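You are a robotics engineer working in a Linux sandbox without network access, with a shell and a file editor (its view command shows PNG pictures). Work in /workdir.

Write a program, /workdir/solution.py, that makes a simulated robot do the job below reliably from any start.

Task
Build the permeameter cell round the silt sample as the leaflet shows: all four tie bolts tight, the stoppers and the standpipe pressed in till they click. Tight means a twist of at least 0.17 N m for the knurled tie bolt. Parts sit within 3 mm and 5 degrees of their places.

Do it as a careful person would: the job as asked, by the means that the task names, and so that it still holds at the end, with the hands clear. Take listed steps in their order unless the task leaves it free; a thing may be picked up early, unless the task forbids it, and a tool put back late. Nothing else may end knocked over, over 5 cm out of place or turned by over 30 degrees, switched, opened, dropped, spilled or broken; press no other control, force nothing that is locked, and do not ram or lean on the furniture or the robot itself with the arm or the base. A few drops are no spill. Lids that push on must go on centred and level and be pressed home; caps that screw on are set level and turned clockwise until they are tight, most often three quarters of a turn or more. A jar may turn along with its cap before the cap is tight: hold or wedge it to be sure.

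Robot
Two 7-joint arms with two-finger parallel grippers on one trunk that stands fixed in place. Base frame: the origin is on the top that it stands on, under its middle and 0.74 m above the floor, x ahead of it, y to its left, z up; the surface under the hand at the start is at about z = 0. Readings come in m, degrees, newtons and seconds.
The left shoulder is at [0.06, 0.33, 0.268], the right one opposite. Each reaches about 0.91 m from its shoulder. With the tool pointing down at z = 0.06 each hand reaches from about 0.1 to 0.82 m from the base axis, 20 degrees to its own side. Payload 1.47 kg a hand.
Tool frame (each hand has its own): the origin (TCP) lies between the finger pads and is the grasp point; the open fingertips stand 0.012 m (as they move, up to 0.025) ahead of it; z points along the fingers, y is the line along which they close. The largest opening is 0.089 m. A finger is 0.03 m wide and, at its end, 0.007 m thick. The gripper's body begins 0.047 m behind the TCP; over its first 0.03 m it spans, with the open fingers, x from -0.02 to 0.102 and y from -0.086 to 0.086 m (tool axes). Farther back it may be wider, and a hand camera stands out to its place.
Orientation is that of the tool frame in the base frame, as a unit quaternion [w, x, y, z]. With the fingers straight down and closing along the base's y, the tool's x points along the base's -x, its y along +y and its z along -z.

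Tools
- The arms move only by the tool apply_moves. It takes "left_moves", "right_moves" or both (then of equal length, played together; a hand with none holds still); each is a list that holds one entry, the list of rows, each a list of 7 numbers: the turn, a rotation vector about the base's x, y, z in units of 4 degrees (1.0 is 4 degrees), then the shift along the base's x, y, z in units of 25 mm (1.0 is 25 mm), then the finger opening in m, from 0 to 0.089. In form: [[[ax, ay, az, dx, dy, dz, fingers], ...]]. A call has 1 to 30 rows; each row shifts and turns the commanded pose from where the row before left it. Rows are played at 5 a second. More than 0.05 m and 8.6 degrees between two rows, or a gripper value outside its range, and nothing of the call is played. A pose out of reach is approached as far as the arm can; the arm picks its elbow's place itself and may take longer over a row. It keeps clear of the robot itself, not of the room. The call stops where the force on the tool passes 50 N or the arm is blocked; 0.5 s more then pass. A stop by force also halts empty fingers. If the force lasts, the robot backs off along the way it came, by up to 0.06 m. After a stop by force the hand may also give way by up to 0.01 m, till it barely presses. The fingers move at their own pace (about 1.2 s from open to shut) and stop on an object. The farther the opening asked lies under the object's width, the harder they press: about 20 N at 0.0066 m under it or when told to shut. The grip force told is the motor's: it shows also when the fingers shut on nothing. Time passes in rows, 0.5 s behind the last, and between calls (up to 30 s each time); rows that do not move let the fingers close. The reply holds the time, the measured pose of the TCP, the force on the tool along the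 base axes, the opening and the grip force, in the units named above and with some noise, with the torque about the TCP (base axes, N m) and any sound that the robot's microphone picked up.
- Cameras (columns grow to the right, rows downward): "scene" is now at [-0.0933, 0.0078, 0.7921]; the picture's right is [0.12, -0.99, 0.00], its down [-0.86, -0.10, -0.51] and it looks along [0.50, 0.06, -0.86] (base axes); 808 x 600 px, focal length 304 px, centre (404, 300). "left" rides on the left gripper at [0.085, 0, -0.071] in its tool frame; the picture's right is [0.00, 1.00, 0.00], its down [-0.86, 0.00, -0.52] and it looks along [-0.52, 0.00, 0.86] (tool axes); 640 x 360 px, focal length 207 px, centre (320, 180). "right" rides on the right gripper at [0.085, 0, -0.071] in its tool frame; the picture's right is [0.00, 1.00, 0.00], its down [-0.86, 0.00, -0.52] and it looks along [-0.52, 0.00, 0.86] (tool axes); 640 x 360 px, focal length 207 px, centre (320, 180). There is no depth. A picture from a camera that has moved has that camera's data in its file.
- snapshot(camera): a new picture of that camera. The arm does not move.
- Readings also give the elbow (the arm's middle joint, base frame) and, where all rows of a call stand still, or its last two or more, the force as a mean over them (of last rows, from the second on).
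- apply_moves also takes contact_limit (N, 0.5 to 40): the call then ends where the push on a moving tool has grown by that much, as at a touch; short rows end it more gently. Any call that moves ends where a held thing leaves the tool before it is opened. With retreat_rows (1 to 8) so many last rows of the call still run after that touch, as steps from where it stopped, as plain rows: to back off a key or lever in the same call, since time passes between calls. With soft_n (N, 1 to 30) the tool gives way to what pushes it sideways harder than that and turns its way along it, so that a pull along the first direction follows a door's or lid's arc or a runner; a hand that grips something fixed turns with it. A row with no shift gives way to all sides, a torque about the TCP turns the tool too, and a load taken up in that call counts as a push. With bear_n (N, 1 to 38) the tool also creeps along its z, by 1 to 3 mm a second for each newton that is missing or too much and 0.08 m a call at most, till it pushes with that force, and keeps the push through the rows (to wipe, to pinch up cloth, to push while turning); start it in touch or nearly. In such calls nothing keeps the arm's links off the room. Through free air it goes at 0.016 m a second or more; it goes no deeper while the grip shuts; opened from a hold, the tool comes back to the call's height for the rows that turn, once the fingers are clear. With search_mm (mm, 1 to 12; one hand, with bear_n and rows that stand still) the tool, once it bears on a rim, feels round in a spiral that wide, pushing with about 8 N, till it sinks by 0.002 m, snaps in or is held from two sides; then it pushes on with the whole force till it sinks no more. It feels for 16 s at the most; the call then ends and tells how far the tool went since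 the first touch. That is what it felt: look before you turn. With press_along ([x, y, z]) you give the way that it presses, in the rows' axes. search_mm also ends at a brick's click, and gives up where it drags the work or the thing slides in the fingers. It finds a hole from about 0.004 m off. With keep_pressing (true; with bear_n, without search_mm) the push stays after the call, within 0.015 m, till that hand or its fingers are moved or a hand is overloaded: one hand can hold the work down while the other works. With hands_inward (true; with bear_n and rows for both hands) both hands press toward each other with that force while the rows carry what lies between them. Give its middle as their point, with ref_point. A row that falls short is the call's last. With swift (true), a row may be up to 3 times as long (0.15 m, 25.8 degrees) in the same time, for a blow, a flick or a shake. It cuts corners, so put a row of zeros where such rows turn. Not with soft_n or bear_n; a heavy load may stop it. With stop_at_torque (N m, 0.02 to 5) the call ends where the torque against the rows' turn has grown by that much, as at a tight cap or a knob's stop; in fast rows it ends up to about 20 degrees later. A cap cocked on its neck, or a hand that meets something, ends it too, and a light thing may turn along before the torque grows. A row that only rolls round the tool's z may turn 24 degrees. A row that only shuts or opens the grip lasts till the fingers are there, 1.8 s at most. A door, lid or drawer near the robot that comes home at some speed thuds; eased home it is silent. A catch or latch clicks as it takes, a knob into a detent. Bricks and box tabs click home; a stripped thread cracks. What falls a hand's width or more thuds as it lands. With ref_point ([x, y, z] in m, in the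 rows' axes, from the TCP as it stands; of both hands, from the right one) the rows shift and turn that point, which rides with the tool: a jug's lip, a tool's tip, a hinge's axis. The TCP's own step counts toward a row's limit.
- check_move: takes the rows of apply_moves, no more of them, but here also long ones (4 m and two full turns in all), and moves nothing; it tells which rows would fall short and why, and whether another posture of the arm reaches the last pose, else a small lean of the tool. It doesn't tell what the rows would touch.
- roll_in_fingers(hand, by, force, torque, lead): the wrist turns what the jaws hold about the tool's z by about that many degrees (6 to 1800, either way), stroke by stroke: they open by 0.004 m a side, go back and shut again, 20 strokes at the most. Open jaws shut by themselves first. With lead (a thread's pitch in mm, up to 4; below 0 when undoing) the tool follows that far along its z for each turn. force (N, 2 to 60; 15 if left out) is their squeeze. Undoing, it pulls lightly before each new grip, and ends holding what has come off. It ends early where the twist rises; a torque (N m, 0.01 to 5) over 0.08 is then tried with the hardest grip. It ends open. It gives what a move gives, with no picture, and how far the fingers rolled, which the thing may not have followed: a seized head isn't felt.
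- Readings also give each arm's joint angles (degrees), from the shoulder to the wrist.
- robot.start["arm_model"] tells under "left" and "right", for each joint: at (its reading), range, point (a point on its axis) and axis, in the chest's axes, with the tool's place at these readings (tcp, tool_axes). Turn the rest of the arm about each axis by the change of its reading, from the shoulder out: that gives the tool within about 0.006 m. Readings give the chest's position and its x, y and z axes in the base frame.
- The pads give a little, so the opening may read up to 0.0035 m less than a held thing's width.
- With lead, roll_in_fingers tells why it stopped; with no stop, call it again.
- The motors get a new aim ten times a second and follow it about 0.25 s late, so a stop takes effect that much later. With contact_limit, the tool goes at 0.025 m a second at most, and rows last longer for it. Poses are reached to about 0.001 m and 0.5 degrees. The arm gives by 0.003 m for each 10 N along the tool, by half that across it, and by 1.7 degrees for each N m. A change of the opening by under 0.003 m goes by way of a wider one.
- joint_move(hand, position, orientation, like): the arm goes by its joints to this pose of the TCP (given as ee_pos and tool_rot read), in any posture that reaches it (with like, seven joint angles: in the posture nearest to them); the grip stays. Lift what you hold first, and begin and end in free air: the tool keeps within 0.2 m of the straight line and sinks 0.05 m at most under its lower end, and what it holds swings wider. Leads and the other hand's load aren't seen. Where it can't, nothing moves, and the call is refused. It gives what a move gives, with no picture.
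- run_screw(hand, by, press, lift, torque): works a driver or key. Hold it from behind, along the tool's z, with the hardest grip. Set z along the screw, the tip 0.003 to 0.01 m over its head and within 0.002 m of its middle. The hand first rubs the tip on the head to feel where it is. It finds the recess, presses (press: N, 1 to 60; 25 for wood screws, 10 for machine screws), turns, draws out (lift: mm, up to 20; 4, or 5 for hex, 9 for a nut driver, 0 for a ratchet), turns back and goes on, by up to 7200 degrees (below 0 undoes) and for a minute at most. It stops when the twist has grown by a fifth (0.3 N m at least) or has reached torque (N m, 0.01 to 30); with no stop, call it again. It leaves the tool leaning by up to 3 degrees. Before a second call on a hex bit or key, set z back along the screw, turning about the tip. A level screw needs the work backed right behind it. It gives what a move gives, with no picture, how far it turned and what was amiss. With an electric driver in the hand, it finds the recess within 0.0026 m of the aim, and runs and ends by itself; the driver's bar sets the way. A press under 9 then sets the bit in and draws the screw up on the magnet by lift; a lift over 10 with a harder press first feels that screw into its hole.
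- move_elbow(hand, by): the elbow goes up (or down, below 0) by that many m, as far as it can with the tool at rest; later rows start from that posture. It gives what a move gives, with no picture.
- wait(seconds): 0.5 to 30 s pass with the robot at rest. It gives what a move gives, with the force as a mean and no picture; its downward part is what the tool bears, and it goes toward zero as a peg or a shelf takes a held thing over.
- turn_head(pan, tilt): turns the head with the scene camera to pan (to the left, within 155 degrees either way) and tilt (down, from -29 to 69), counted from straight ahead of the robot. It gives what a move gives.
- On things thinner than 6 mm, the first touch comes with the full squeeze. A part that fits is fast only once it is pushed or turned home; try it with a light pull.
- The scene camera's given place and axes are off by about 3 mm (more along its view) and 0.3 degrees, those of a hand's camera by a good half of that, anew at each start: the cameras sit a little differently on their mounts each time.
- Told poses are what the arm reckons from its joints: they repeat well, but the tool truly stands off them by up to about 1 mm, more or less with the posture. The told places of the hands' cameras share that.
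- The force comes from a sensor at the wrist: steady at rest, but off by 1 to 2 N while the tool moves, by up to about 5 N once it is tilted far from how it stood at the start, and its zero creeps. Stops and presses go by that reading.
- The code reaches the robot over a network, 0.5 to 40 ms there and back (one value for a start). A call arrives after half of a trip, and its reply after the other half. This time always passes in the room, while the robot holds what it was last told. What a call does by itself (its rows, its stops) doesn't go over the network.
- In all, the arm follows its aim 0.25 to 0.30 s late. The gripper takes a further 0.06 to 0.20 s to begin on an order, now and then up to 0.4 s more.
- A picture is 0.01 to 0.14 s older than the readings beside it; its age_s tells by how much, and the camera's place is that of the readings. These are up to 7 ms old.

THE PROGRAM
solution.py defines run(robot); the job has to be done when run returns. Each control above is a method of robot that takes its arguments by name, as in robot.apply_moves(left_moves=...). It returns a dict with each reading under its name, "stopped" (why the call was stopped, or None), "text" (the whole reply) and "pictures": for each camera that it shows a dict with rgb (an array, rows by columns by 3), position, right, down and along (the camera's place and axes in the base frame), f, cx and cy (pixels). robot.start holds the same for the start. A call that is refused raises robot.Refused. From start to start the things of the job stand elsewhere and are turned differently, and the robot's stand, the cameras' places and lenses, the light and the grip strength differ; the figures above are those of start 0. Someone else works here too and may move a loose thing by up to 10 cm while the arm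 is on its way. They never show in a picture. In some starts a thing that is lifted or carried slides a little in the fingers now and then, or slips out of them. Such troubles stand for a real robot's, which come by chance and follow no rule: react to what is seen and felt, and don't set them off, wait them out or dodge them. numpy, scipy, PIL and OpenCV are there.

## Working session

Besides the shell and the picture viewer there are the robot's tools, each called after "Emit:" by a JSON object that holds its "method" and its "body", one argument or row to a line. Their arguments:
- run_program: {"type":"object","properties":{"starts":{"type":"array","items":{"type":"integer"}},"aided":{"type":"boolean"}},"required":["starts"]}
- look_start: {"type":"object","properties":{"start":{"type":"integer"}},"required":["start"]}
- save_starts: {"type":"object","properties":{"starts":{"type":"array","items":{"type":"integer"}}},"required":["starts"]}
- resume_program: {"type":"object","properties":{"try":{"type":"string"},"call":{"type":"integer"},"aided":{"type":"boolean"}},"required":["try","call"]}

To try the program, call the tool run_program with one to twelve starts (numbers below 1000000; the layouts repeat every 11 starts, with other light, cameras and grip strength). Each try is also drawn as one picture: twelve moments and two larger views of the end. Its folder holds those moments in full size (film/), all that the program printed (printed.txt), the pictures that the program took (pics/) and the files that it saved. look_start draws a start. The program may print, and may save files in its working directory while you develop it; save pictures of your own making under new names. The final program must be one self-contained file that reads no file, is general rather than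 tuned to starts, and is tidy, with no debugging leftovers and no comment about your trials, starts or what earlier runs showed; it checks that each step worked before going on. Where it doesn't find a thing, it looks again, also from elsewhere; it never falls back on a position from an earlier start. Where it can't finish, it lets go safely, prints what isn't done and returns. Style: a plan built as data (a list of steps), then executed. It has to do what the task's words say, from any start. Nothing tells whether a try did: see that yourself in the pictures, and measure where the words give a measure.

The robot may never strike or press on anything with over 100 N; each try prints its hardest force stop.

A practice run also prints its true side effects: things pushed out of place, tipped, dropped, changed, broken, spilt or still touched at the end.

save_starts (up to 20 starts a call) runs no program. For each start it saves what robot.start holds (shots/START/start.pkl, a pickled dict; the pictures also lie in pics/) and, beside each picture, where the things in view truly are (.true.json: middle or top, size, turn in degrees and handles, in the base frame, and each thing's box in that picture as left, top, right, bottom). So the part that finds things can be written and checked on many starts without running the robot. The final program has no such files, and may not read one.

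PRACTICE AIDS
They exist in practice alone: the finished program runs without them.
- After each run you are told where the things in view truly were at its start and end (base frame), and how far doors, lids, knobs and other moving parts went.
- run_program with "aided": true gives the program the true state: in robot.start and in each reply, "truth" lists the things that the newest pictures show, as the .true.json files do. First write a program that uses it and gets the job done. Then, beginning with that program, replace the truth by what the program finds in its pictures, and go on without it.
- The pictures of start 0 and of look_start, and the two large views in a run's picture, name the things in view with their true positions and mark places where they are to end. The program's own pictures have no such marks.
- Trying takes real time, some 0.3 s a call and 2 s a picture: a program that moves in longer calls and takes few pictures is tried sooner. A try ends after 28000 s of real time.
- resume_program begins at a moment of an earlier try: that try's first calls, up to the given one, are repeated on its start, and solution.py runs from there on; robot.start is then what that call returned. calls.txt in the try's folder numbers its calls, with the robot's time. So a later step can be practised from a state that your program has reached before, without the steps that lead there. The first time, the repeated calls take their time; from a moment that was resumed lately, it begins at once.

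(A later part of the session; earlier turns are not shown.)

```bash
cd /workdir/dev; sed -n 1,470p p3_job.py
```

```text
# ---------------------------------------------------------------- the bench

CLEARANCE = 15
LOW_PARTS, TALL_PARTS = 62, 160         # the heights of what may stand anywhere
LEAFLET = Solid(pose_at(288, lean_y=-32) @ pose_at(x=-100), -100, 280, 100, 700)      # the room left to its stand
EASIEST_FIRST = [HEAD, RING, STONE, STOPPER, BUSH, BOLT, PIPE, GASKET, SPRING, COLLAR]


@dataclass(eq=False)
class Thing:
    part: Part
    pose: np.ndarray
    sure: bool = True           # whether its height and lean are known
    failed: tuple = ()          # the places at which a hand did not get it
    step: "Step" = None         # the step that built it in

    @property
    def body(self):
        return self.part.body(self.pose)

    @property
    def middle(self):
        return self.part.middle(self.pose)

    @property
    def is_askew(self):
        return tilt_of(self.pose) > 3

    @property
    def is_stored(self):
        return abs(self.pose[2, 3] - self.part.stored_at) < 2.5 and not self.is_askew

    @property
    def is_plain(self):
        """Whether it should be easy to take."""
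        return self.is_stored and not self.failed

    @property
    def opening(self):
        """How far the fingers open round it."""
        if self.is_askew:
            return self.part.width + self.part.room + 6
        return self.part.width + (self.part.room if self.is_plain else 7)

    def wall_at(self, yaw):
        """The point of a gasket's wall that a hand at a yaw can take."""
        side, normal = apply(pose_at(yaw=yaw), (0, 1, 0)), self.pose[:3, 2]
        outward = side * normal[2] - [0, 0, side @ normal]
        return self.middle + self.part.aside * outward / max(np.linalg.norm(outward), 1e-6)

    def hands_on(self, yaw):
        """The hands that may take it at a yaw.

        A round part that is askew is taken by its level diameter, one that lies on its side also aslant, round its axis.
        """
        part, (*place, _, lean_x, lean_y) = self.part, numbers_of(self.pose)
        if self.is_askew and part is GASKET:
            x, y, z = self.wall_at(yaw)
            tips = [pose_at(x, y, max(z - 7, 0.6), yaw)]
        elif self.is_askew and part is not HEAD:
            uphill = self.pose[:3, :2] @ self.pose[2, :2] / np.linalg.norm(self.pose[2, :2])
            tips = [pose_at(*self.middle - 7 * uphill, yaw) @ pose_at(lean_x=lean) @ pose_at(z=-7)
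                    for lean in ((0, 22, -22) if tilt_of(self.pose) > 70 else (0,))]
        else:
            height = part.tips if self.is_stored else max(part.tips, 0.6)
            tips = [pose_at(*place, yaw, lean_x, lean_y) @ pose_at(y=part.aside, z=height, lean_y=part.lean)]
        return [numbers_of(tip @ pose_at(z=tips_ahead(part.width)), yaw) for tip in tips]

    def misfit(self, hand):
        """A measure of how poor a hold that hand would get: skew or aslant on a round part, low on a gasket."""
        if self.is_askew and self.part is GASKET:
            return (self.middle[2] + self.part.aside * np.linalg.norm(self.pose[:2, 2]) - self.wall_at(hand[3])[2]) ** 2 / 2
        if self.is_askew and self.part is not HEAD:
            skew = wrap(hand[3] - bearing(self.pose[:2, 2]), 180) * np.linalg.norm(self.pose[:2, 2])
            return skew ** 2 / 3 + 2 * np.linalg.norm(hand[4:])
        return 0.0


def turned(hand, other):
    """A measure, in degrees, of how differently two hands are turned."""
    return abs(hand[3] - other[3]) + 2 * np.linalg.norm(hand[4:] - other[4:])


def bodies(things):
    return [s for thing in things for s in thing.body]


def nearest(values, value):
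    return min(values, key=lambda v: abs(v - value))


def row_yaw(things):
    """The direction of the line that some things stand on."""
    places = np.array([thing.pose[:2, 3] for thing in things])
    return bearing(np.linalg.svd(places - places.mean(0))[2][0])


class Bench:
    """What is known to stand on the bench."""

    def __init__(self, base):
        self.cell, self.loose, self.rack, self.rims = [Thing(BASE, base)], [], [], []
        self.tray_yaw, self.homes = None, []        # homes: the things as they were first found in the trays

    @property
    def base(self):
        return self.cell[0].pose

    def built(self, part):
        return next((thing for thing in self.cell if thing.part is part), None)

    def lying(self, part):
        return [thing for thing in self.loose if thing.part is part]

    def solids(self, without=None):
        """The bodies of all things but one; a bolt is left out with its rack."""
        things = [thing for thing in self.cell + self.loose if thing is not without]
        return bodies(things) + ([] if without and without.part is BOLT else self.rack)

    def shift_cell(self, thing, pose):
        """Takes a new pose of a thing of the cell, and of all that was built on it."""
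        shift = pose @ inverse(thing.pose)
        for other in self.cell[self.cell.index(thing):]:
            other.pose = shift @ other.pose

    def take_inventory(self, looks, wanted):
        """Finds the wanted parts in the trays, from groups of views, each with its middle."""
        self.loose, self.rims = [], [rim for views, middle in looks for rim in find_rims(views, middle)]
        for part in sorted(wanted, key=EASIEST_FIRST.index):
            known = self.solids(Thing(part, None))
            hits = [(*hit, views) for views, middle in looks
                    for hit in search(views, part, part.stored_at, middle, 240, known, in_tray=True)]
            found = []
            for score, pose, views in sorted(hits, key=lambda hit: -hit[0]):
                if score > 0.68 and len(found) < wanted[part] and all(apart(pose, t.pose) > 1.5 * part.radius for t in found):
                    height = fit(views, part, pose, STANDING, known).pose[2, 3]
                    found.append(Thing(part, pose, sure=abs(height - part.stored_at) < 4.5))
                    note("   found", part.name, round(score, 2), pose[:2, 3], round(height - part.stored_at, 1))
            self.loose += found
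            if all(home.part is not part for home in self.homes):
                self.homes += map(replace, found)
            self.infer_holders()

    def infer_holders(self):
        """Takes the bolts' rack and the direction of the gaskets' rest from the parts that they hold."""
        bolts, gaskets = ([thing for thing in self.lying(part) if thing.is_stored] for part in (BOLT, GASKET))
        if len(bolts) >= max(2, len(self.rack)):
            self.rack = [Solid(pose_at(*bolt.pose[:2, 3], 0, row_yaw(bolts)), 0, 131, 27, 12) for bolt in bolts]
        if len(gaskets) == 2 and self.tray_yaw is None:
            self.tray_yaw = row_yaw(gaskets)

    def is_vacant(self, middles, without=None):
        """Whether a part's middle can be at some points, beside all that is known."""
        others = [thing.middle for thing in self.cell + self.loose if thing is not without]
        return np.all([LEAFLET.gap(middles) > 5] + [s.gap(middles) > -4 for s in self.solids(without)]
                      + [np.linalg.norm(middles - other, axis=-1) > 12 for other in others], axis=0)

    def has_room(self, thing, pose):
        """Whether a thing can be in a pose, without reaching into anything that is known."""
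        part = thing.part
        core = apply(pose, np.vstack([spots(share * part.height, 0.7 * part.solids[-1].half_x) for share in (0.2, 0.8)]))
        return self.is_vacant(part.middle(pose), thing) and all(s.gap(core).min() > -3 for s in [*self.solids(thing), LEAFLET])

    def resting_places(self, part, around):
        """Where a part may have come to rest: round a point on the bench or in a tray, or on the cell."""
        places = [grid(around, 171, {2, max(2, part.stored_at - 2)}, 3)]
        for s in bodies(self.cell) if apart(pose_at(*around), self.base) < 240 else ():
            top = grid(s.pose[:2, 3], np.hypot(s.half_x, s.half_y or 0), [s.top], 3)
            places.append(top[s.gap(top) < 1])
        places = np.vstack(places)
        return places[self.is_vacant(places + [0, 0, min(part.radius, part.height / 2)], Thing(part, None))]

    def free_spots(self, part):
        """Poses on the floor of the trays that parts have left, and that have room for this one."""
        spots = [home.pose for home in self.homes if home.part.stored_at == TRAY_FLOOR and home.part.radius > part.radius - 8]
        return [spot for spot in spots if all(s.gap(apply(spot, (0, 0, 8))) > min(part.radius + 8, 50) for s in self.solids())]

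    def crowding(self, hand, opening, without=None):
        """A measure of how near a hand comes to things; zero where it is well clear."""
        shell = apply(pose_at(*hand), hand_shell(opening))
        gaps = np.array([s.gap(shell).min() for s in [*self.solids(without), *self.rims, LEAFLET]])
        return np.sum(np.maximum(0.0, 10 - gaps) ** 2 + 150 * (gaps < 1))

    def clear_heights(self, hands, points, floor, extra):
        """For some places of a hand: how high it must be for points that ride with it to pass over all things."""
        riding = np.array([apply(pose_at(*hand[:2], 0, *hand[3:]), points) for hand in hands])
        under = np.full(riding.shape[:2], float(floor))
        for s in self.solids():
            near = s.gap(riding * [1, 1, 0] + [0, 0, s.top]) < CLEARANCE
            under[near] = np.maximum(under[near], s.top + extra)
        return (under - riding[..., 2]).max(1) + CLEARANCE

    def way(self, start, goal, points, floor, extra):
        """Places on a way that rises straight up, keeps clear of all things by an extra, and comes straight down."""
        count = int(np.ceil(max(np.hypot(*(goal - start)[:2]) / 30, (abs(goal - start)[3:]).sum() / 7.9, 1)))
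        places = np.linspace(start, goal, 3 * count + 1)
        heights = maximum_filter1d(self.clear_heights(places, points, floor, extra), 9, mode="nearest")
        heights[[0, -1]] = np.maximum(heights[[0, -1]], (start[2], goal[2]))
        places[:, 2] = np.minimum(np.maximum.accumulate(heights), np.maximum.accumulate(heights[::-1])[::-1])
        places[:, 2] = maximum_filter1d(places[:, 2], 3, mode="nearest")
        return [*places[::3], *[goal] * int(places[-1, 2] > goal[2])]


# ---------------------------------------------------------------- the job

SIDES = {"right": -1, "left": 1}
TRAY_MIDDLES = [(470, -280), (470, 280)]                # ahead of the robot, and to the left of the base
OTHER_MIDDLES = [(470, -110), (470, 110), (600, -280), (600, 280), (470, -390), (470, 390)]
ROUND_LOOKS = [(90, -40), (30, 65), (-85, 5)]           # places of the hand: ahead of a middle, and outward
PARKED = (480, 330, 330)
NUDGES = [(1.2, 0), (-1.2, 0), (0, 1.2), (0, -1.2), (2.4, 0), (-2.4, 0), (0, 2.4), (0, -2.4)]
THREAD_PITCH, STROKE, TORQUE = 1.0, 300, 0.24
TRIES = 8


@dataclass
class Load:
    """A part in a hand."""
    arm: Arm
    thing: Thing
    grasp: np.ndarray           # where the hand took it
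    taken: np.ndarray           # its pose in the hand then
    gripped: float              # the length of it that then lay between the fingers
    shown: float = 0.0          # how far below that the camera then showed it
    slid: float = 0.0           # how far it has slid down since

    @property
    def pose(self):
        return self.taken @ pose_at(z=-self.slid)

    @property
    def origin(self):
        return (self.arm.pose @ self.pose)[:3, 3]

    @property
    def points(self):
        return np.vstack([s.faces() for s in self.thing.part.body(self.pose)])

    @property
    def sag(self):
        """The extra clearance that it needs, should it slide as far as the fingers can still hold it."""
        return max(0.0, self.gripped - self.slid + 4 - CLEARANCE)

    @property
    def righting_lean(self):
        """How far the hand must lean for the part to fall onto its foot when it is let go."""
        part, tilt = self.thing.part, np.degrees(np.arctan2(self.pose[0, 2], self.pose[2, 2]))
        safe = np.degrees(np.arctan2(2 * part.radius, part.height)) - 22
        tilt -= 180 * (part.reversible and tilt > 72)
        return np.clip(np.clip(tilt, -safe, safe) - tilt, -30, 65)

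    def is_held(self):
        fits = abs(self.arm.width - self.thing.part.width) < (9 if self.thing.is_askew else 2.5)
        return fits and self.arm.reading("gripper_force") > 3

    def slide_in(self, view):
        return slide_of(view, self.thing.part, self.arm.pose @ self.taken)

    def watch(self, view):
        slid = self.slide_in(view) - self.shown
        self.slid = slid if slid > 1.8 else 0.0
        note("slid", round(slid, 1))


class Job:
    def __init__(self, robot):
        self.robot, self.todo = robot, list(PLAN)
        self.arms = {side: Arm(robot, side) for side in SIDES}
        self.bench = self.active = self.load = self.lost_at = None

    # ---- getting about

    def use(self, side):
        """The arm of that side, at ease and with the other out of its way."""
        if self.active and self.active.side != side:
            self.park(self.active)
        self.active = self.arms[side]
        self.ease(25)
        return self.active

    def ease(self, limit):
        """Unwinds the working arm, well over all things, if it is wound further than a limit."""
        arm = self.active
        if arm.winding > limit:
            top = max(TALL_PARTS, *(s.top for s in self.bench.solids()))
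            arm.move(at_least(arm.aim, top + 85))
            arm.unwind(arm.aim[:3] + [*arm.strain(arm.aim * [1, 1, 1, 1, 0, 0]), 0])

    def side_of(self, place):
        return "left" if place[1] > self.bench.base[1, 3] else "right"

    def side_for(self, thing):
        """The side that a thing is taken from: its own, or near the cell that of its tray."""
        home = next((home for home in self.bench.homes if home.part is thing.part), thing)
        return self.side_of(0.8 * thing.middle + 0.2 * home.middle)

    def park(self, arm):
        x, out, z = PARKED
        self.travel(arm, np.array([x, SIDES[arm.side] * out + self.bench.base[1, 3], z, arm.home_yaw, 0, 0]), floor=TALL_PARTS)

    def travel(self, arm, goal, opening=None, floor=LOW_PARTS):
        """Goes to the goal over all that is in the way; a load is carried low, so that it can't fall far."""
        points, extra = np.vstack([hand_shell(arm.opening), hand_shell(opening or arm.opening)]), 0.0
        if self.load:
            points, floor, extra = np.vstack([points, self.load.points]), TRAY_RIM, self.load.sag
        arm.move(*self.bench.way(arm.aim, goal, points, floor, extra), opening=opening, still=2)

    def look_from(self, arm, hand, floor=LOW_PARTS):
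        """A view from a place, or from as near it as leaves the hand reach and room."""
        hand = shifted(hand, *arm.strain(hand))
        while self.bench.crowding(hand, arm.opening):
            hand = shifted(hand, z=20)
        self.travel(arm, hand, floor=floor)
        return arm.view()

    def look_at(self, arm, point, distance, yaw):
        place = point - apply(pose_at(yaw=yaw), CAMERA_AT + distance * CAMERA_ALONG)
        return self.look_from(arm, np.array([*place, yaw, 0, 0]))

    def look_round(self, middle):
        """Views of the bench round a place, from three sides."""
        arm = self.use(self.side_of(middle))
        places = [(np.clip(middle[0] + x, 370, 640), middle[1] + SIDES[arm.side] * out) for x, out in ROUND_LOOKS]
        return [self.look_from(arm, np.array([*place, 220, arm.home_yaw, 0, 0]), TALL_PARTS) for place in places]

    def awkwardness(self, arm, hand, opening, without=None):
        """A measure of how little room and reach a hand has at a place, and of how far it is turned."""
        strain = np.linalg.norm(arm.strain(hand))
        return self.bench.crowding(hand, opening, without) + 2 * strain + abs(hand[3] - arm.home_yaw - 5) / 100

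    def best_yaw(self, arm, hand_at, opening, yaws, without=None):
        return min(yaws, key=lambda yaw: self.awkwardness(arm, hand_at(yaw), opening, without))

    @staticmethod
    def yaws(arm, along=None, most=90):
        """The yaws that a hand may work at; with along, only those that lay its x along that direction."""
        if along is None:
            return list(arm.home_yaw + np.arange(-most, most + 1, 7.5))
        turn = wrap(along - arm.home_yaw, 180)
        return [arm.home_yaw + t for t in (turn - 180, turn, turn + 180) if abs(t) < 125]

    # ---- finding things

    def locate_base(self):
        """Finds the base roughly."""
        views = [View(picture) for picture in self.robot.start["pictures"].values()] if self.active is None else []
        for pan in (None, 0, 20, -20):
            if pan is not None:
                for arm in self.arms.values():
                    arm.move(np.array([*arm.aim[:2], PARKED[2], *arm.aim[3:]]),
                             np.array([*np.multiply(PARKED, (1, SIDES[arm.side], 1)), arm.home_yaw, 0, 0]))
                self.robot.turn_head(pan=pan, tilt=60)
                views = [View(self.robot.snapshot(camera=c)["pictures"][c]) for c in ("scene", *SIDES)]
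            fits = [found for found in map(find_base, views) if found]
            if fits:
                return max(fits, key=lambda f: f.match).pose
        raise Trouble("the base does not show")

    def prepare(self, step):
        """Finds the base, and with its help how each hand's camera truly sits."""
        self.bench = Bench(self.locate_base())
        for arm in self.arms.values():
            self.park(arm)
        for side in SIDES:
            arm, views = self.use(side), []
            for distance, turn in ((300, 0), (220, 90), (220, -90)):
                views.append(self.look_at(arm, apply(self.bench.base, (0, 0, 25)), distance, arm.home_yaw + turn))
                found = find_base(views[-1])
                self.bench.cell[0].pose = found.pose if found else self.bench.base
            arm.mount, self.bench.cell[0].pose = calibrate(views)
            note("calibrated", side, arm.mount, numbers_of(self.bench.base))

    def wanted(self):
        """How many parts of each kind are still to be fetched."""
        return Counter(step.part for step in self.todo if step.part and step is not self.bench.cell[-1].step)

    def lacks(self, part):
        return len(self.bench.lying(part)) < self.wanted()[part]

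    def middles(self, places):
        return [np.array([x, self.bench.base[1, 3] + y]) for x, y in places]

    def survey(self, step=None):
        """Finds the parts that are still to be built in: in the trays, else anywhere."""
        middles = sorted(self.middles(TRAY_MIDDLES), key=lambda m: self.side_of(m) != self.active.side)
        looks = [(self.look_round(middle), middle) for middle in middles]
        self.bench.take_inventory(looks, self.wanted())
        for middle in [*middles, *self.middles(OTHER_MIDDLES)]:
            missing = sorted(filter(self.lacks, self.wanted()), key=lambda part: -part.height)
            if missing:
                views = looks.pop(0)[0] if looks else self.look_round(middle)
                for part in missing:
                    self.look_for(part, views, middle)

    def look_for(self, part, views, middle):
        """Finds parts of a kind that lie out of their places, and makes sure of them from nearer by."""
        known, tried = self.bench.solids(Thing(part, None)), []
        hits = find_astray(views, part, self.bench.resting_places(part, middle), known, 40)
        note("look for", part.name, middle, [(round(s, 2), part.middle(p), round(tilt_of(p))) for s, p in hits[:4]])
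        for thing in (Thing(part, pose) for score, pose in hits if score > 0.33):
            is_new = all(np.linalg.norm(thing.middle - other) > 15 for other in tried)
            if self.lacks(part) and len(tried) < 3 and is_new and self.bench.has_room(thing, thing.pose):
                tried.append(thing.middle)
                if self.pin_down(thing):
                    self.bench.loose.append(thing)
                    self.bench.infer_holders()

    def pin_down(self, thing):
        """Takes a thing's height and lean too, from three sides; returns whether it is there."""
        part, known = thing.part, self.bench.solids(thing)
        arm = self.use(self.side_for(thing))
        views = [self.look_at(arm, thing.middle + [0, 0, part.height / 2], 175, arm.home_yaw + turn) for turn in (-75, 0, 75)]
        foot = max(0.0, thing.middle[2] - part.height / 2)
        hits = find_astray(views, part, grid(thing.middle, 12, np.arange(max(0.0, foot - 24), foot + 8, 3), 3), known)
        note("pinned", part.name, [(round(s, 2), part.middle(p), round(tilt_of(p))) for s, p in hits[:3]])
        for score, pose in hits:
            if score > 0.47 and self.bench.has_room(thing, pose):
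                thing.pose, thing.sure = levelled(views, part, pose, known), True
                return True
        return False

    def find(self, part):
        """Looks for a part that was lost: near where it last was, then everywhere."""
        if self.lost_at is not None and self.lacks(part):
            middle, self.lost_at = self.lost_at, None
            self.look_for(part, self.look_round(middle), middle)
            if self.lacks(part):
                self.survey()
        elif not self.bench.lying(part):
            self.survey()
        if not self.bench.lying(part):
            raise Trouble(f"no {part.name} is to be seen")

    def watch_cell(self, arm, view):
        """Takes the pose of the top plate of the cell from a view; where it is gone, looks for it."""
        plate = self.bench.built(HEAD) or self.bench.cell[0]
        held = self.load.thing.part.body(arm.pose @ self.load.pose)
        blocks = held + bodies(self.bench.cell[self.bench.cell.index(plate) + 1:])
        spread = (2, 2, 0.05, 1 if plate.part is HEAD else 0.4, 0, 0)
        found = fit([view], plate.part, plate.pose, spread, blocks, (4.0, 3.0, 2.0, 1.5))
        note("cell", plate.part.name, numbers_of(found.pose)[:4], numbers_of(inverse(plate.pose) @ found.pose)[:4], round(found.match, 2), round(found.seen, 2))
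        if found.match > 0.55:
            return self.bench.shift_cell(plate, pose_at(*found.pose[:2, 3], plate.pose[2, 3], yaw_of(found.pose)))
        for turn in (0, 70, -70):
            view = self.look_at(arm, apply(plate.pose, (0, 0, 25)), 260 - self.load.pose[2, 3], arm.home_yaw + turn)
            fits = find_head(view, plate.pose[2, 3]) if plate.part is HEAD else [find_base(view)]
            if fits and fits[0] and fits[0].match > 0.5:
                self.bench.shift_cell(plate, facing(fits[0].pose, plate.pose))
                break
        raise Trouble(f"the {plate.part.name} is not where it was")

    # ---- taking things

    def grasp_for(self, thing, near=None):
        """Where a hand takes a thing, and how awkward that is; with near, turned about as that hand is."""
        arm = self.arms[self.side_for(thing)]

        def cost(hand):
            failures = sum(turned(hand, failed) < 40 for failed in thing.failed)
            return self.awkwardness(arm, hand, thing.opening, thing) + thing.misfit(hand) + 150 * failures

        along = {HEAD: yaw_of(thing.pose), GASKET: self.bench.tray_yaw if thing.is_stored else None}
        yaws = self.yaws(arm, along.get(thing.part), 90 if thing.is_plain else 120)
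        best = min((hand for yaw in yaws for hand in thing.hands_on(yaw)),
                   key=lambda hand: cost(hand) if near is None else turned(hand, near))
        return best, cost(best)

    def approach(self, thing):
```

```bash
cd /workdir/dev; sed -n 471,940p p3_job.py
```

```text
        """Brings a hand over a thing, and takes its place anew from there; returns whether it is still there."""
        known = self.bench.solids(thing)
        for _ in range(2):
            if not thing.sure and not self.pin_down(thing):
                break
            arm = self.use(self.side_for(thing))
            self.travel(arm, shifted(self.grasp_for(thing)[0], z=55), thing.opening)
            if thing.is_askew:
                return True
            views, part = [arm.view()], thing.part if thing.is_stored else thing.part.astray
            hits = search(views, part, thing.pose[2, 3], thing.pose[:2, 3], 14, known)
            score, pose = max([*hits, evidence(views, part, thing.pose, known)], key=lambda hit: hit[0])
            note("close look", part.name, round(score, 2), numbers_of(pose)[:4], round(apart(pose, thing.pose), 1), self.grasp_for(thing))
            thing.sure = score > 0.35 and apart(pose, thing.pose) < 4
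            if thing.sure:
                thing.pose = pose
                return True
        return False

    def reach_round(self, arm, hand, width):
        """Feels down to the place for a grip; returns how far short of it the fingers have to shut."""
        if arm.feel(arm.aim[2] - hand[2], 4):
            arm.move(shifted(arm.aim, z=tips_ahead(width) - tips_ahead(arm.opening) + 0.5))
        return arm.aim[2] - hand[2]

    def pose_in_hand(self, arm, thing):
        """A thing's pose between fingers that have shut on it, which centres it and sets it straight."""
        if thing.is_askew:
            return inverse(arm.pose) @ thing.pose
        numbers = numbers_of(thing.pose)
        numbers[3] = self.bench.tray_yaw if thing.part is RING and self.bench.tray_yaw is not None else arm.aim[3]
        x, _, z, yaw, _, lean = numbers_of(inverse(arm.pose) @ pose_at(*numbers))
        return pose_at(x, -thing.part.aside, z, yaw, 0, lean)

    def take_up(self, part):
        """Takes up a part of that kind as it lies."""
        self.find(part)
        thing = min(self.bench.lying(part),
                    key=lambda t: (len(t.failed), round(self.grasp_for(t)[1] / 20), apart(t.pose, self.bench.base)))
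        if not self.approach(thing):
            self.bench.loose.remove(thing)
            self.lost_at = thing.middle[:2]
            raise Trouble(f"the {part.name} is not where it was")
        arm = self.active
        grasp = self.grasp_for(thing, arm.aim)[0]
        gripped = max(s.top for s in thing.body) + tips_ahead(part.width) - grasp[2]
        thing.sure, thing.failed = False, (*thing.failed, grasp)
        arm.align(shifted(grasp, z=min(gripped + 8, 55)), (0, 0, 0))
        short = self.reach_round(arm, grasp, part.width)
        if short > (9 if thing.is_askew else max(min(6, gripped - 2), gripped - 12)):
            raise Trouble(f"the fingers met something on their way round the {part.name}")
        arm.set_opening(part.width - part.squeeze)
        load = Load(arm, thing, arm.aim.copy(), self.pose_in_hand(arm, thing), gripped - short)
        if not load.is_held():
            arm.set_opening(thing.opening)
            raise Trouble(f"the fingers did not get the {part.name}")
        self.load = load
        self.bench.loose.remove(thing)
        load.shown = 0.0 if thing.is_askew else load.slide_in(arm.view())
        note("taken", numbers_of(load.taken), arm.width, "shown", round(load.shown, 1))
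        arm.move(shifted(arm.aim, z=25), pace=10)

    def set_right(self):
        """Lets a load that is askew fall onto its foot on a free spot."""
        load, arm, thing = self.load, self.load.arm, self.load.thing
        points = np.vstack([hand_shell(arm.opening), load.points])

        def hand_at(spot, yaw):
            turn = pose_at(yaw=yaw) @ pose_at(lean_y=load.righting_lean)
            height = TRAY_FLOOR - apply(turn, points)[:, 2].min()
            return numbers_of(pose_at(*spot[:2, 3] - thing.part.middle(turn @ load.pose)[:2], height) @ turn, yaw)

        choices = [(spot, hand_at(spot, yaw)) for spot in self.bench.free_spots(thing.part)
                   for yaw in self.yaws(arm, yaw_of(spot) if thing.part is HEAD else None)]
        if not choices:
            raise Trouble(f"there is no room to set the {thing.part.name} right")
        spot, hand = min(choices, key=lambda choice: self.awkwardness(arm, choice[1], thing.opening))
        note("set right", spot[:2, 3], load.righting_lean, hand, self.awkwardness(arm, hand, thing.opening))
        self.travel(arm, shifted(hand, z=12))
        self.check_load()
        arm.feel(50, 4)
        arm.play(arm.rows_at_rest(6, thing.opening))
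        self.load = None
        self.bench.loose.append(Thing(thing.part, spot, sure=False))

    def fetch(self, part):
        """Gets a part of that kind upright in a hand."""
        for _ in range(4):
            if self.load is None:
                self.take_up(part)
            if not self.load.thing.is_askew:
                return
            self.set_right()
        raise Trouble(f"the {part.name} does not stay upright")

    # ---- placing things

    def seat_of(self, step):
        """The pose that a step's part is to end in."""
        plate = self.bench.built(step.on).pose
        return pose_at(*apply(plate, (*step.seat[:2], 0))[:2], step.seat[2], yaw_of(plate))

    def hand_for(self, step, yaw):
        """Where the hand stands when its load is on the seat."""
        load = self.load
        seat = pose_at(*self.seat_of(step)[:3, 3], yaw + yaw_of(load.pose))
        return numbers_of(seat @ inverse(load.pose), yaw)

    def check_load(self):
        if not self.load.is_held():
            raise Trouble(f"the {self.load.thing.part.name} slipped out of the fingers")

    def bring(self, step):
        """Fetches the step's part and lines it up over its seat."""
        self.fetch(step.part)
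        load, arm, part = self.load, self.load.arm, step.part

        def yaws():
            return self.yaws(arm, yaw_of(self.seat_of(step)) - yaw_of(load.pose) if part in (HEAD, RING) else None)

        yaw = self.best_yaw(arm, lambda y: self.hand_for(step, y), part.width + part.room, yaws())
        self.travel(arm, shifted(self.hand_for(step, yaw), z=step.entry + load.sag))
        self.check_load()
        view = arm.view()
        load.watch(view)
        self.watch_cell(arm, view)
        arm.align(shifted(self.hand_for(step, nearest(yaws(), yaw)), z=step.entry + load.sag - 6), load.pose[:3, 3])
        note("lined up", self.load.origin - self.seat_of(step)[:3, 3])
        return arm

    def lower(self, step, limit, proud, beyond):
        """Feels the load down to its seat, and round about where it stays more than proud over it.

        Returns whether it is surely down: one that has slid in the fingers only seems to stay up.
        """
        load, arm, stops = self.load, self.load.arm, []
        middle = pose_at(*arm.aim)

        def sink(nudge):
            if stops:
                above = shifted(arm.aim, z=3)
                arm.move(above, np.array([*apply(middle, (*nudge, 0))[:2], *above[2:]]))
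            arm.feel(load.origin[2] - step.seat[2] + beyond + load.slid * (beyond > 0), limit)
            self.check_load()
            if not stops and load.origin[2] - step.seat[2] > proud:
                load.watch(arm.view())
            note("lowered", bool(arm.reply["stopped"]), round(load.origin[2] - step.seat[2], 1), arm.reading("force"))
            return load.origin[2] - step.seat[2]

        for nudge in [(0, 0), *NUDGES]:
            over = sink(nudge)
            if over < proud:
                return over + load.slid < proud
            stops.append((over + 0.8 * any(nudge), nudge))
        if sink(min(stops)[1]) > proud + max(8, load.gripped):
            raise Trouble(f"the {step.part.name} does not go down to its seat")
        return False

    def let_go(self, step):
        """Opens the fingers, and counts the part to the cell."""
        self.load.arm.set_opening(step.part.width + step.part.room)
        self.load = None
        self.bench.cell.append(Thing(step.part, self.seat_of(step), step=step))

    def strike_off(self, place=None):
        """Counts the part last let go as lost, at its seat or at a place; it may have knocked the open stack."""
        seat = self.bench.cell.pop().pose[:2, 3]
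        self.lost_at = seat if place is None else place
        if np.linalg.norm(self.lost_at - seat) < 150 and self.bench.cell[-1].step and not self.bench.built(HEAD):
            self.todo.insert(0, Step("check the stack", Job.check_stack))

    def is_placed(self, step):
        return self.bench.cell[-1].step is step

    def looks_seated(self, thing):
        """Rises from a part that was set down, and looks whether it sits right."""
        arm, part = self.active, thing.part
        clear = thing.pose[2, 3] + max(part.tips + 45, part.height + 10) + tips_ahead(part.width)
        arm.move(at_least(arm.aim, clear), pace=15, still=2)
        found = fit([arm.view()], part, thing.pose, (3, 3, 0.05, 3 * (part is HEAD), 0, 0))
        note("placed", part.name, numbers_of(inverse(thing.pose) @ found.pose)[:4], round(found.match, 2), round(found.seen, 2))
        off, turn = apart(found.pose, thing.pose), wrap(yaw_of(found.pose) - yaw_of(thing.pose))
        if part is HEAD and found.match > 0.6:
            thing.pose = pose_at(*found.pose[:2, 3], thing.pose[2, 3], yaw_of(found.pose))
        return found.match > 0.45 and off < 2.5 and abs(turn) < 3

    def over_top(self, thing):
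        """Brings the fingertips over a thing's top; returns the hand's height at which they should meet it."""
        arm, part = self.active, thing.part
        hand = np.array([*thing.pose[:2, 3], thing.pose[2, 3] + part.height + tips_ahead(part.feeler), arm.aim[3], 0, 0])
        arm.move(at_least(arm.aim, hand[2] + 14), shifted(hand, z=14), opening=part.feeler, still=3)
        return hand[2]

    def probe(self, thing, beyond=2.5):
        """Feels for a thing's top; returns how far over its place that is, or None if nothing is met."""
        arm, height = self.active, self.over_top(thing)
        met = arm.feel(14 + beyond, 2.5)
        over = arm.pose[2, 3] - height
        arm.move(shifted(arm.aim, z=12))
        note("probed", thing.part.name, met, round(over, 1))
        return over if met else None

    def centre(self, step):
        """Pushes a part toward the middle of its seat, with the fingers on either side of it."""
        arm, part, seat = self.active, step.part, self.seat_of(step)
        width = part.width if part is HEAD else 2 * part.radius

        def hand_at(yaw):
            return np.array([*seat[:2, 3], seat[2, 3] + part.tips + tips_ahead(width), yaw, 0, 0])

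        yaws = self.yaws(arm, yaw_of(seat)) if part is HEAD else [y for y in self.yaws(arm) if 65 < abs(y - arm.aim[3]) < 115]
        hand = hand_at(self.best_yaw(arm, hand_at, width + 12, yaws, self.bench.cell[-1]))
        self.travel(arm, shifted(hand, z=part.height - part.tips + 14), width + 12)
        if self.reach_round(arm, hand, width) < 6:
            hand, across = arm.aim, apply(pose_at(yaw=hand[3]), (0, 0.8, 0))
            arm.set_opening(width + 0.5)
            arm.move(shifted(hand, *across), shifted(hand, *-across), hand)
            arm.set_opening(width + 12)

    def settle(self, step, felt_down):
        """Makes sure that the part last set down is on its seat, and helps it there."""
        thing = self.bench.cell[-1]
        for helped in range(5):
            looks_right = self.looks_seated(thing)
            if looks_right and felt_down:
                return
            is_spared = looks_right and thing.part is BUSH      # a push on a bush would rock the loose head plate
            over = self.probe(thing, 0.0 if is_spared else 2.5)
            if over is None and not is_spared:
                break
            if (over or 0) < 1.8 and (looks_right or helped > 1):
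                return
            self.centre(step)
            felt_down = False
        self.strike_off()
        raise Trouble(f"the {thing.part.name} is not on its seat")

    # ---- the kinds of step

    def set_down(self, step, sure=True, **feeling):
        felt_down = False
        if not self.is_placed(step):
            self.bring(step)
            felt_down = self.lower(step, **feeling)
            self.let_go(step)
        self.settle(step, sure and felt_down)

    def stack(self, step):
        """Sets a part down on the one before."""
        self.set_down(step, limit=3, proud=2.8, beyond=3)

    def drop_round(self, step):
        """Lets a gasket down over a stone, till the inner finger rests on that, and drops it round it."""
        self.set_down(step, sure=False, limit=3, proud=17, beyond=0)

    def set_in(self, step):
        """Sets a bush in its hole, without pushing on the loose head plate."""
        self.set_down(step, limit=2, proud=2.2, beyond=-0.3)

    def insert(self, step):
        """Passes a bolt through its bush into its socket."""
        if not self.is_placed(step):
            self.bring(step)
            self.lower(step, limit=2.5, proud=12, beyond=3)
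            self.let_go(step)
        elif self.probe(self.bench.cell[-1]) is None:
            self.strike_off()
            raise Trouble("the bolt is not in its socket")
        self.ease(8)        # the strokes that follow swing the elbow too

    def plug(self, step):
        """Presses a part into its port till it clicks."""
        if not self.is_placed(step):
            arm = self.bring(step)
            arm.clicked = False
            self.lower(step, limit=3, proud=8, beyond=0)
            for force, options in ((7, {}), (11, {"search_mm": 3})):
                if not arm.clicked:
                    arm.bear(force, **options)
                    note("pressed", force, arm.clicked, self.load.origin - self.seat_of(step)[:3, 3], arm.reading("force"))
            if not arm.clicked and self.load.origin[2] - step.seat[2] > 4:
                raise Trouble(f"the {step.part.name} does not enter its port")
            self.let_go(step)
        arm, thing = self.active, self.bench.cell[-1]
        if not arm.clicked:
            self.over_top(thing)
            arm.feel(17, 3)
            arm.bear(22)
        if not self.looks_seated(thing) or not arm.clicked:
            over = self.probe(thing)
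            if over is None:
                self.strike_off()
            if over is None or over > 1.5:
                arm.clicked = False
                raise Trouble(f"the {step.part.name} is not home")

    # ---- the bolts

    def bolt_at(self, corner):
        return next(thing for thing in self.bench.cell if thing.part is BOLT and thing.step.seat[:2] == corner)

    def grip_on(self, bolt):
        """The place of the hand that holds a bolt's knob."""
        return np.array([*bolt.pose[:2, 3], bolt.pose[2, 3] + BOLT.tips + tips_ahead(BOLT.width)])

    def reach_knob(self, bolt):
        """Brings the open fingers round a bolt's knob."""
        self.ease(42)
        arm, grip = self.active, self.grip_on(bolt)
        if np.linalg.norm(grip - arm.aim[:3]) > 4:
            hand = np.array([*grip, arm.mid_wrist + np.clip(arm.wrist_angle, -100, 100), 0, 0])
            arm.move(at_least(arm.aim, grip[2] + 28), shifted(hand, z=28), opening=BOLT.width + BOLT.room)
            if arm.feel(28, 5):
                raise Trouble("the fingers met something on their way round a knob")
        return arm

    def run_down(self, step):
        """Spins a bolt down to the step's height with long strokes, and feels that it has got there."""
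        bolt = self.bolt_at(step.seat[:2])
        way = bolt.pose[2, 3] - step.seat[2]
        strokes = int(np.ceil(way / THREAD_PITCH * 360 / STROKE - 0.1))
        for _ in range(strokes):
            arm, turn, grip = self.reach_knob(bolt), way / THREAD_PITCH * 360 / strokes, self.grip_on(bolt)
            start = np.array([*grip, arm.mid_wrist + turn / 2, 0, 0])
            rows = arm.rows_to(np.array([*grip, arm.aim[3], 0, 0])) + arm.rows_to(start)
            rows += arm.rows_at_rest(1, BOLT.width - BOLT.squeeze) + arm.rows_to(start - [0, 0, way / strokes, turn, 0, 0])
            stopped = arm.play(rows + arm.rows_at_rest(1, BOLT.width + 7))
            arm.take_stock(0.5)
            if stopped:
                arm.set_opening(BOLT.width + BOLT.room)
                raise Trouble(f"the stroke was stopped ({stopped})")
            bolt.pose = pose_at(z=-way / strokes) @ bolt.pose
        if way > 2:
            over = self.probe(bolt)
            if over is None:
                raise Trouble("the knob is not to be felt")
            if over > 2.5:
                bolt.pose = pose_at(z=over - 1) @ bolt.pose
                raise Trouble("the bolt did not go down as it was turned")

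    def tighten(self, step):
        """Goes round the bolts crosswise, a little at a time, till each is tight and the others stay so."""
        tight = 0
        for corner in islice(cycle(CORNERS), 32):
            bolt = self.bolt_at(corner)
            arm = self.reach_knob(bolt)
            arm.reply = self.robot.roll_in_fingers(hand=arm.side, by=240, lead=THREAD_PITCH, torque=TORQUE)
            arm.take_stock()
            arm.opening, rolled = arm.width, arm.reply["fingers rolled"]
            bolt.pose = pose_at(z=-THREAD_PITCH * rolled / 360) @ bolt.pose
            note("tightened", corner, rolled, arm.reply["stopped"], round(bolt.pose[2, 3], 1))
            tight = 0 if "torque" not in str(arm.reply["stopped"]) else tight + 1 if rolled < 35 else 1
            if tight == len(CORNERS):
                self.bench.built(HEAD).pose[2, 3] = step.seat[2]
                return
        raise Trouble("the bolts do not come tight")

    # ---- when things go wrong

    def recover(self, step):
        """Takes stock of what the working hand holds, and lifts it clear."""
        arm = self.active
        if arm:
            arm.take_stock()
            arm.play(arm.rows_at_rest(4))
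            if step.part and self.load and not self.load.is_held():
                place, source = self.load.origin[:2], self.load.thing.middle[:2]
                self.let_go(step)
                if apart(pose_at(*place), self.bench.cell[-1].pose) > 15:      # else it may have dropped onto its seat
                    self.strike_off(0.75 * place + 0.25 * source)
            if not self.load and arm.reading("gripper_force") > 3:
                arm.set_opening(arm.width + 8)
            arm.play(arm.rows_to(shifted(arm.aim, z=20), 10))
            arm.take_stock()

    def check_stack(self, step):
        """Has the step of the stack's top part checked again, unless something is felt to lie on that."""
        arm, top = self.active, self.bench.cell[-1]

        def hand_at(yaw):
            return np.array([*top.pose[:2, 3], top.pose[2, 3] + top.part.height + tips_ahead(top.part.feeler), yaw, 0, 0])

        hand = hand_at(self.best_yaw(arm, hand_at, top.part.feeler, self.yaws(arm), top))
        self.travel(arm, shifted(hand, z=70), top.part.feeler)
        if not arm.feel(66, 2.5):
            self.todo.insert(1, top.step)

    def put_back(self):
        """Puts what is held back where it was taken from."""
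        arm, thing = self.load.arm, self.load.thing
        self.travel(arm, shifted(self.load.grasp, z=thing.part.height))
        arm.feel(thing.part.height + 2, 3)
        arm.set_opening(thing.opening)
        self.load = None

    def withdraw(self, step):
        """Puts back what is held, and gets the working hand clear."""
        if self.load:
            self.put_back()
        if self.active:
            self.park(self.active)

    def work_off(self):
        """Takes the steps to do in their order, till none is left or one has failed too often."""
        failures = Counter()
        while self.todo and failures[step := self.todo[0]] < TRIES:
            try:
                note("STEP", step.words)
                step.action(self, step)
                self.todo.remove(step)
            except (Trouble, self.robot.Refused) as trouble:
                print(f"{step.words}: {trouble}")
                note("TROUBLE", trouble)
                failures[step] += 1
                self.recover(step)

    def carry_out(self):
        self.work_off()
        left, self.todo = self.todo, [Step("withdraw", Job.withdraw)]
        self.work_off()
        print("Not done: " + ", ".join(step.words for step in left) if left else "The cell is built.")


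# ---------------------------------------------------------------- the plan

@dataclass(frozen=True, eq=False)
class Step:
    words: str
    action: Callable
    part: Part = None           # the part that the step builds in
    on: Part = BASE             # the plate in whose axes its seat is given
    seat: tuple = (0, 0, 0)     # x and y in those axes, and the height over the bench
    entry: float = 20           # how far over the seat the part arrives


def at_corners(words, action, height, **more):
    return [Step(f"{words} {k}", action, on=HEAD, seat=(*corner, height), **more) for k, corner in enumerate(CORNERS, 1)]


PLAN = [
    Step("find the base", Job.prepare),
    Step("find the parts", Job.survey),
    Step("lay the lower stone", Job.stack, STONE, seat=(0, 0, 21)),
    Step("put on the lower gasket", Job.drop_round, GASKET, seat=(0, 0, 25), entry=25),
    Step("stand the sample ring", Job.stack, RING, seat=(0, 0, 30)),
    Step("lay the upper stone", Job.stack, STONE, seat=(0, 0, 82)),
    Step("put on the upper gasket", Job.drop_round, GASKET, seat=(0, 0, 86), entry=25),
    Step("stand the spring", Job.stack, SPRING, seat=(0, 0, 95), entry=16),
    Step("put on the collar", Job.stack, COLLAR, seat=(0, 0, 91), entry=54),
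    Step("put on the head plate", Job.stack, HEAD, seat=(0, 0, 130.8)),
    *at_corners("set in bush", Job.set_in, 140.5, part=BUSH),
    *chain(*zip(at_corners("put in bolt", Job.insert, 30.8, part=BOLT, entry=139),
                at_corners("start bolt", Job.run_down, 26.7))),
    *at_corners("snug bolt", Job.run_down, 26.0),
    *at_corners("draw down bolt", Job.run_down, 25.4),
    Step("tighten the bolts", Job.tighten, seat=(0, 0, 129.9)),
    Step("press in stopper 1", Job.plug, STOPPER, HEAD, (-PORT_PITCH, 0, 158), entry=23),
    Step("press in stopper 2", Job.plug, STOPPER, HEAD, (PORT_PITCH, 0, 158), entry=23),
    Step("press in the standpipe", Job.plug, PIPE, HEAD, (0, 0, 158), entry=38),
]


def run(robot):
    Job(robot).carry_out()
```

```bash
cd /workdir/runs; cat ../dev/devtail.py ../dev/x11.py; ls 028_start68; grep -n -E "TROUBLE|STEP|leant|STOP|stopped" 028_start68/trace.txt | cut -c1-220 | head -70
```

```text
# ================= development only =================
import pickle as _pickle, time as _time, re as _re
np.set_printoptions(precision=2, suppress=True, linewidth=200)
class Spy:
    def __init__(s, robot, first=0):
        s._r = robot; s.start = robot.start; s.Refused = robot.Refused; s.log = []; s.n = first; s.f = open('trace.txt', 'w'); s.states = {}
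    def note(s, *a):
        print(*a, file=s.f); s.f.flush()
    def __getattr__(s, name):
        if name.startswith('_'): raise AttributeError(name)
        fn = getattr(s._r, name)
        def call(**kw):
            r = fn(**kw); s.n += 1
            s.log.append((s.n, name, kw, r))
            h = kw.get('hand') or ('left' if 'left_moves' in kw else 'right')
            if name == 'snapshot': s.note(s.n, 'snap', kw['camera'], 'pic', sum(1 for l in s.log if l[1] == 'snapshot'))
            else:
                q = r[h + '_tool_rot']; P = pose_at(*1000 * np.array(r[h + '_ee_pos'])); P[:3, :3] = Rotation.from_quat(np.roll(q, -1)).as_matrix() * [-1, 1, -1]
                extra = [l[:70] for l in r['text'].split('\n') if not _re.match(r'(left_|right_|time_s|chest|head pan|left joints|right joints)', l) and l.strip()]
                s.note(s.n, 't%.0f' % r['time_s'], h[0], name[:5], len(kw[h + '_moves'][0]) if h + '_moves' in kw else '', {k: v for k, v in kw.items() if not k.endswith('moves') and k != 'hand'} or '',
                       np.round(numbers_of(P, 180), 1).tolist(), 'F', r[h + '_force'], 'Tz', r[h + '_wrist_torque'][2], 'w %.1f' % (1000 * r[h + '_gripper_width']), 'g', r[h + '_gripper_force'], '| '.join(extra)[:400])
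            return r
        return call
    def dump(s):
        _pickle.dump({'start': s.start, 'log': s.log, 'states': s.states}, open('log.pkl', 'wb'))

_SPY=[None]
def note(*a):
    if _SPY[0]: _SPY[0].note('   #', *a)

class Tester(Job):
    cheat=0.0
    def grasp_for(self,thing,near=None):
        hand,cost=Job.grasp_for(self,thing,near)
        if near is not None and not thing.is_askew and self.todo[0] not in self.slides:
            self.slides.append(self.todo[0]); g=max(s.top for s in thing.body)+tips_ahead(thing.part.width)-hand[2]
            if g>12 and self.rng.random()<0.3:
                self.cheat=self.rng.uniform(0.5*g,g-5); hand=shifted(hand,z=self.cheat); note('FORCED SLIDE',round(self.cheat,1))
        return hand,cost
    def take_up(self,part):
        self.cheat=0.0
        Job.take_up(self,part)
        if self.cheat:
            l=self.load; l.taken=l.taken@pose_at(z=self.cheat); l.gripped+=self.cheat; l.shown=0.0; l.grasp=shifted(l.grasp,z=-self.cheat)
    def travel(self, arm, goal, opening=None, floor=LOW_PARTS):
        step=self.todo[0] if self.todo else None
        if self.load and not self.load.thing.is_askew and step not in self.tried and step in PLAN[2:9]:
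            self.tried.append(step)
            if not self.cheat and self.rng.random()<0.55:
                pts=np.vstack([hand_shell(arm.opening),self.load.points])
                rows=[r for g in self.bench.way(arm.aim,goal,pts,TRAY_RIM,self.load.sag) for r in arm.rows_to(g)]
                left=np.array([np.linalg.norm(25*np.sum(np.array(rows)[k:,3:5],0)) for k in range(len(rows))])
                k=max(0,int(np.argmax(left<self.rng.uniform(20,120)))-2); rows=rows[:k+3]; w=step.part.width+12
                for r in rows[k:]: r[6]=w/1000
                arm.opening=w; arm.play(rows); note('FORCED DROP',step.part.name,k)
                raise Trouble('forced drop')
        return Job.travel(self,arm,goal,opening,floor)
def run(robot):
    spy=_SPY[0]=Spy(robot); job=Tester(spy); job.tried=[]; job.slides=[]
    job.rng=np.random.default_rng(int(np.asarray(robot.start['pictures']['scene']['rgb']).sum())%2**31)
    job.todo=job.todo[:11]
    try: job.carry_out()
    finally: spy.dump()
calls.txt
film
film.png
log.pkl
pics
printed.txt
solution.py
trace.txt
1:   # STEP find the base
19:   # STEP find the parts
44:   # STEP lay the lower stone
57:   # TROUBLE forced drop
61:   # STEP lay the lower stone
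92:65 t147 r apply 4 {'contact_limit': 3} [505.6, -59.3, 48.7, 224.9, -0.0, 0.1] F [0.3, -0.4, 0.4] Tz -0.01 w 44.1 g 15.5 stopped in row 4 (right hand): the force on the tool changed by as muc
98:   # STEP put on the lower gasket
114:79 t166 r apply 4 {'contact_limit': 3} [495.0, -79.7, 59.1, 150.1, -0.1, 0.0] F [0.4, -0.1, -0.4] Tz 0.0 w 11.5 g 16.1 stopped in row 3 (right hand): the force on the tool changed by as muc
121:84 t173 r apply 4 {'contact_limit': 2.5} [506.2, -59.8, 53.0, 150.1, -0.1, 0.0] F [-0.2, -0.1, 0.2] Tz 0.0 w 48.3 g 0.1 stopped in row 4 (right hand): the force on the tool changed by as muc
124:   # STEP stand the sample ring
143:98 t190 r apply 8 {'contact_limit': 3} [505.7, -59.5, 101.8, 163.8, 0.1, 0.5] F [0.1, -0.2, -3.2] Tz 0.0 w 53.2 g 27.6 stopped in row 4 (right hand): the force on the tool changed by as muc
148:101 t192 r apply 6 {'contact_limit': 3} [504.9, -59.6, 101.6, 163.8, 0.0, 0.2] F [1.6, -0.3, -3.6] Tz -0.01 w 53.2 g 27.3 stopped in row 3 (right hand): the force on the tool changed by as muc
151:103 t194 r apply 6 {'contact_limit': 3} [506.3, -59.7, 101.8, 163.8, 0.0, 0.3] F [0.2, 0.1, -3.3] Tz -0.01 w 53.2 g 27.9 stopped in row 3 (right hand): the force on the tool changed by as muc
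154:105 t196 r apply 6 {'contact_limit': 3} [504.9, -60.1, 101.6, 163.8, -0.1, 0.4] F [0.4, -0.3, -3.1] Tz 0.0 w 53.2 g 27.6 stopped in row 3 (right hand): the force on the tool changed by as muc
157:107 t199 r apply 6 {'contact_limit': 3} [506.1, -58.8, 101.3, 163.8, -0.1, 0.4] F [0.4, -0.6, -2.9] Tz 0.0 w 53.2 g 27.4 stopped in row 3 (right hand): the force on the tool changed by as muc
160:109 t201 r apply 6 {'contact_limit': 3} [503.2, -59.1, 102.3, 163.8, -0.1, 0.2] F [1.8, -0.8, -4.1] Tz -0.01 w 53.2 g 26.8 stopped in row 2 (right hand): the force on the tool changed by as muc
163:111 t203 r apply 6 {'contact_limit': 3} [507.6, -59.7, 101.2, 163.8, 0.1, 0.5] F [-0.3, -0.3, -2.7] Tz 0.0 w 53.2 g 26.9 stopped in row 3 (right hand): the force on the tool changed by as muc
166:113 t205 r apply 6 {'contact_limit': 3} [504.9, -61.2, 101.6, 163.8, 0.2, -0.0] F [1.7, 0.5, -3.0] Tz 0.02 w 53.2 g 27.0 stopped in row 3 (right hand): the force on the tool changed by as muc
169:115 t207 r apply 6 {'contact_limit': 3} [505.1, -58.2, 103.7, 163.8, 0.0, 0.2] F [0.0, -1.0, -4.3] Tz -0.01 w 52.8 g 26.6 stopped in row 2 (right hand): the force on the tool changed by as muc
172:117 t210 r apply 7 {'contact_limit': 3} [505.3, -59.5, 101.3, 163.8, 0.1, 0.2] F [0.1, -0.7, -2.8] Tz 0.0 w 52.8 g 27.4 stopped in row 3 (right hand): the force on the tool changed by as muc
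179:122 t216 r apply 4 {'contact_limit': 2.5} [506.5, -59.1, 109.5, 163.8, 0.0, 0.2] F [-0.5, -0.1, 0.7] Tz -0.01 w 45.8 g 0.5 stopped in row 4 (right hand): the force on the tool changed by as muc
182:   # STEP lay the upper stone
194:   # TROUBLE forced drop
198:   # STEP check the stack
201:   # STEP stand the sample ring
206:140 t244 r apply 4 {'contact_limit': 2.5} [506.4, -59.6, 109.6, 187.6, -0.0, 0.2] F [0.1, -0.2, 0.5] Tz -0.02 w 45.5 g 0.1 stopped in row 4 (right hand): the force on the tool changed by as muc
209:   # STEP lay the upper stone
242:166 t294 r apply 4 {'contact_limit': 3} [505.9, -59.5, 109.8, 187.6, -0.1, -0.0] F [-0.4, -0.3, -0.6] Tz 0.0 w 43.7 g 15.5 stopped in row 4 (right hand): the force on the tool changed by as muc
248:   # STEP put on the upper gasket
262:   # TROUBLE forced drop
266:   # STEP check the stack
269:   # STEP lay the upper stone
274:188 t324 r apply 4 {'contact_limit': 2.5} [506.3, -59.4, 119.5, 187.8, 0.0, -0.1] F [0.0, -0.2, 0.4] Tz 0.0 w 30.4 g 0.1 stopped in row 4 (right hand): the force on the tool changed by as muc
277:   # STEP put on the upper gasket
519:   # TROUBLE no rubber gasket is to be seen
522:   # STEP put on the upper gasket
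730:   # TROUBLE no rubber gasket is to be seen
733:   # STEP put on the upper gasket
946:   # TROUBLE no rubber gasket is to be seen
949:   # STEP put on the upper gasket
1164:   # TROUBLE no rubber gasket is to be seen
1167:   # STEP put on the upper gasket
1223:986 t2794 r apply 15  [537.6, -66.7, 147.2, 255.2, 0.1, -0.1] F [-0.1, -1.6, -0.2] Tz 0.01 w 30.4 g 0.0 the right upper arm leant on something, up to 7 N
1363:   # TROUBLE no rubber gasket is to be seen
1366:   # STEP put on the upper gasket
1565:   # TROUBLE no rubber gasket is to be seen
1568:   # STEP put on the upper gasket
1693:1384 t4016 r apply 15  [539.2, -460.8, 103.8, 254.8, -0.2, -0.1] F [-0.2, -1.3, -0.4] Tz -0.01 w 30.4 g 0.0 the right upper arm leant on something, up to 4 N
1762:   # TROUBLE no rubber gasket is to be seen
1765:   # STEP withdraw
```

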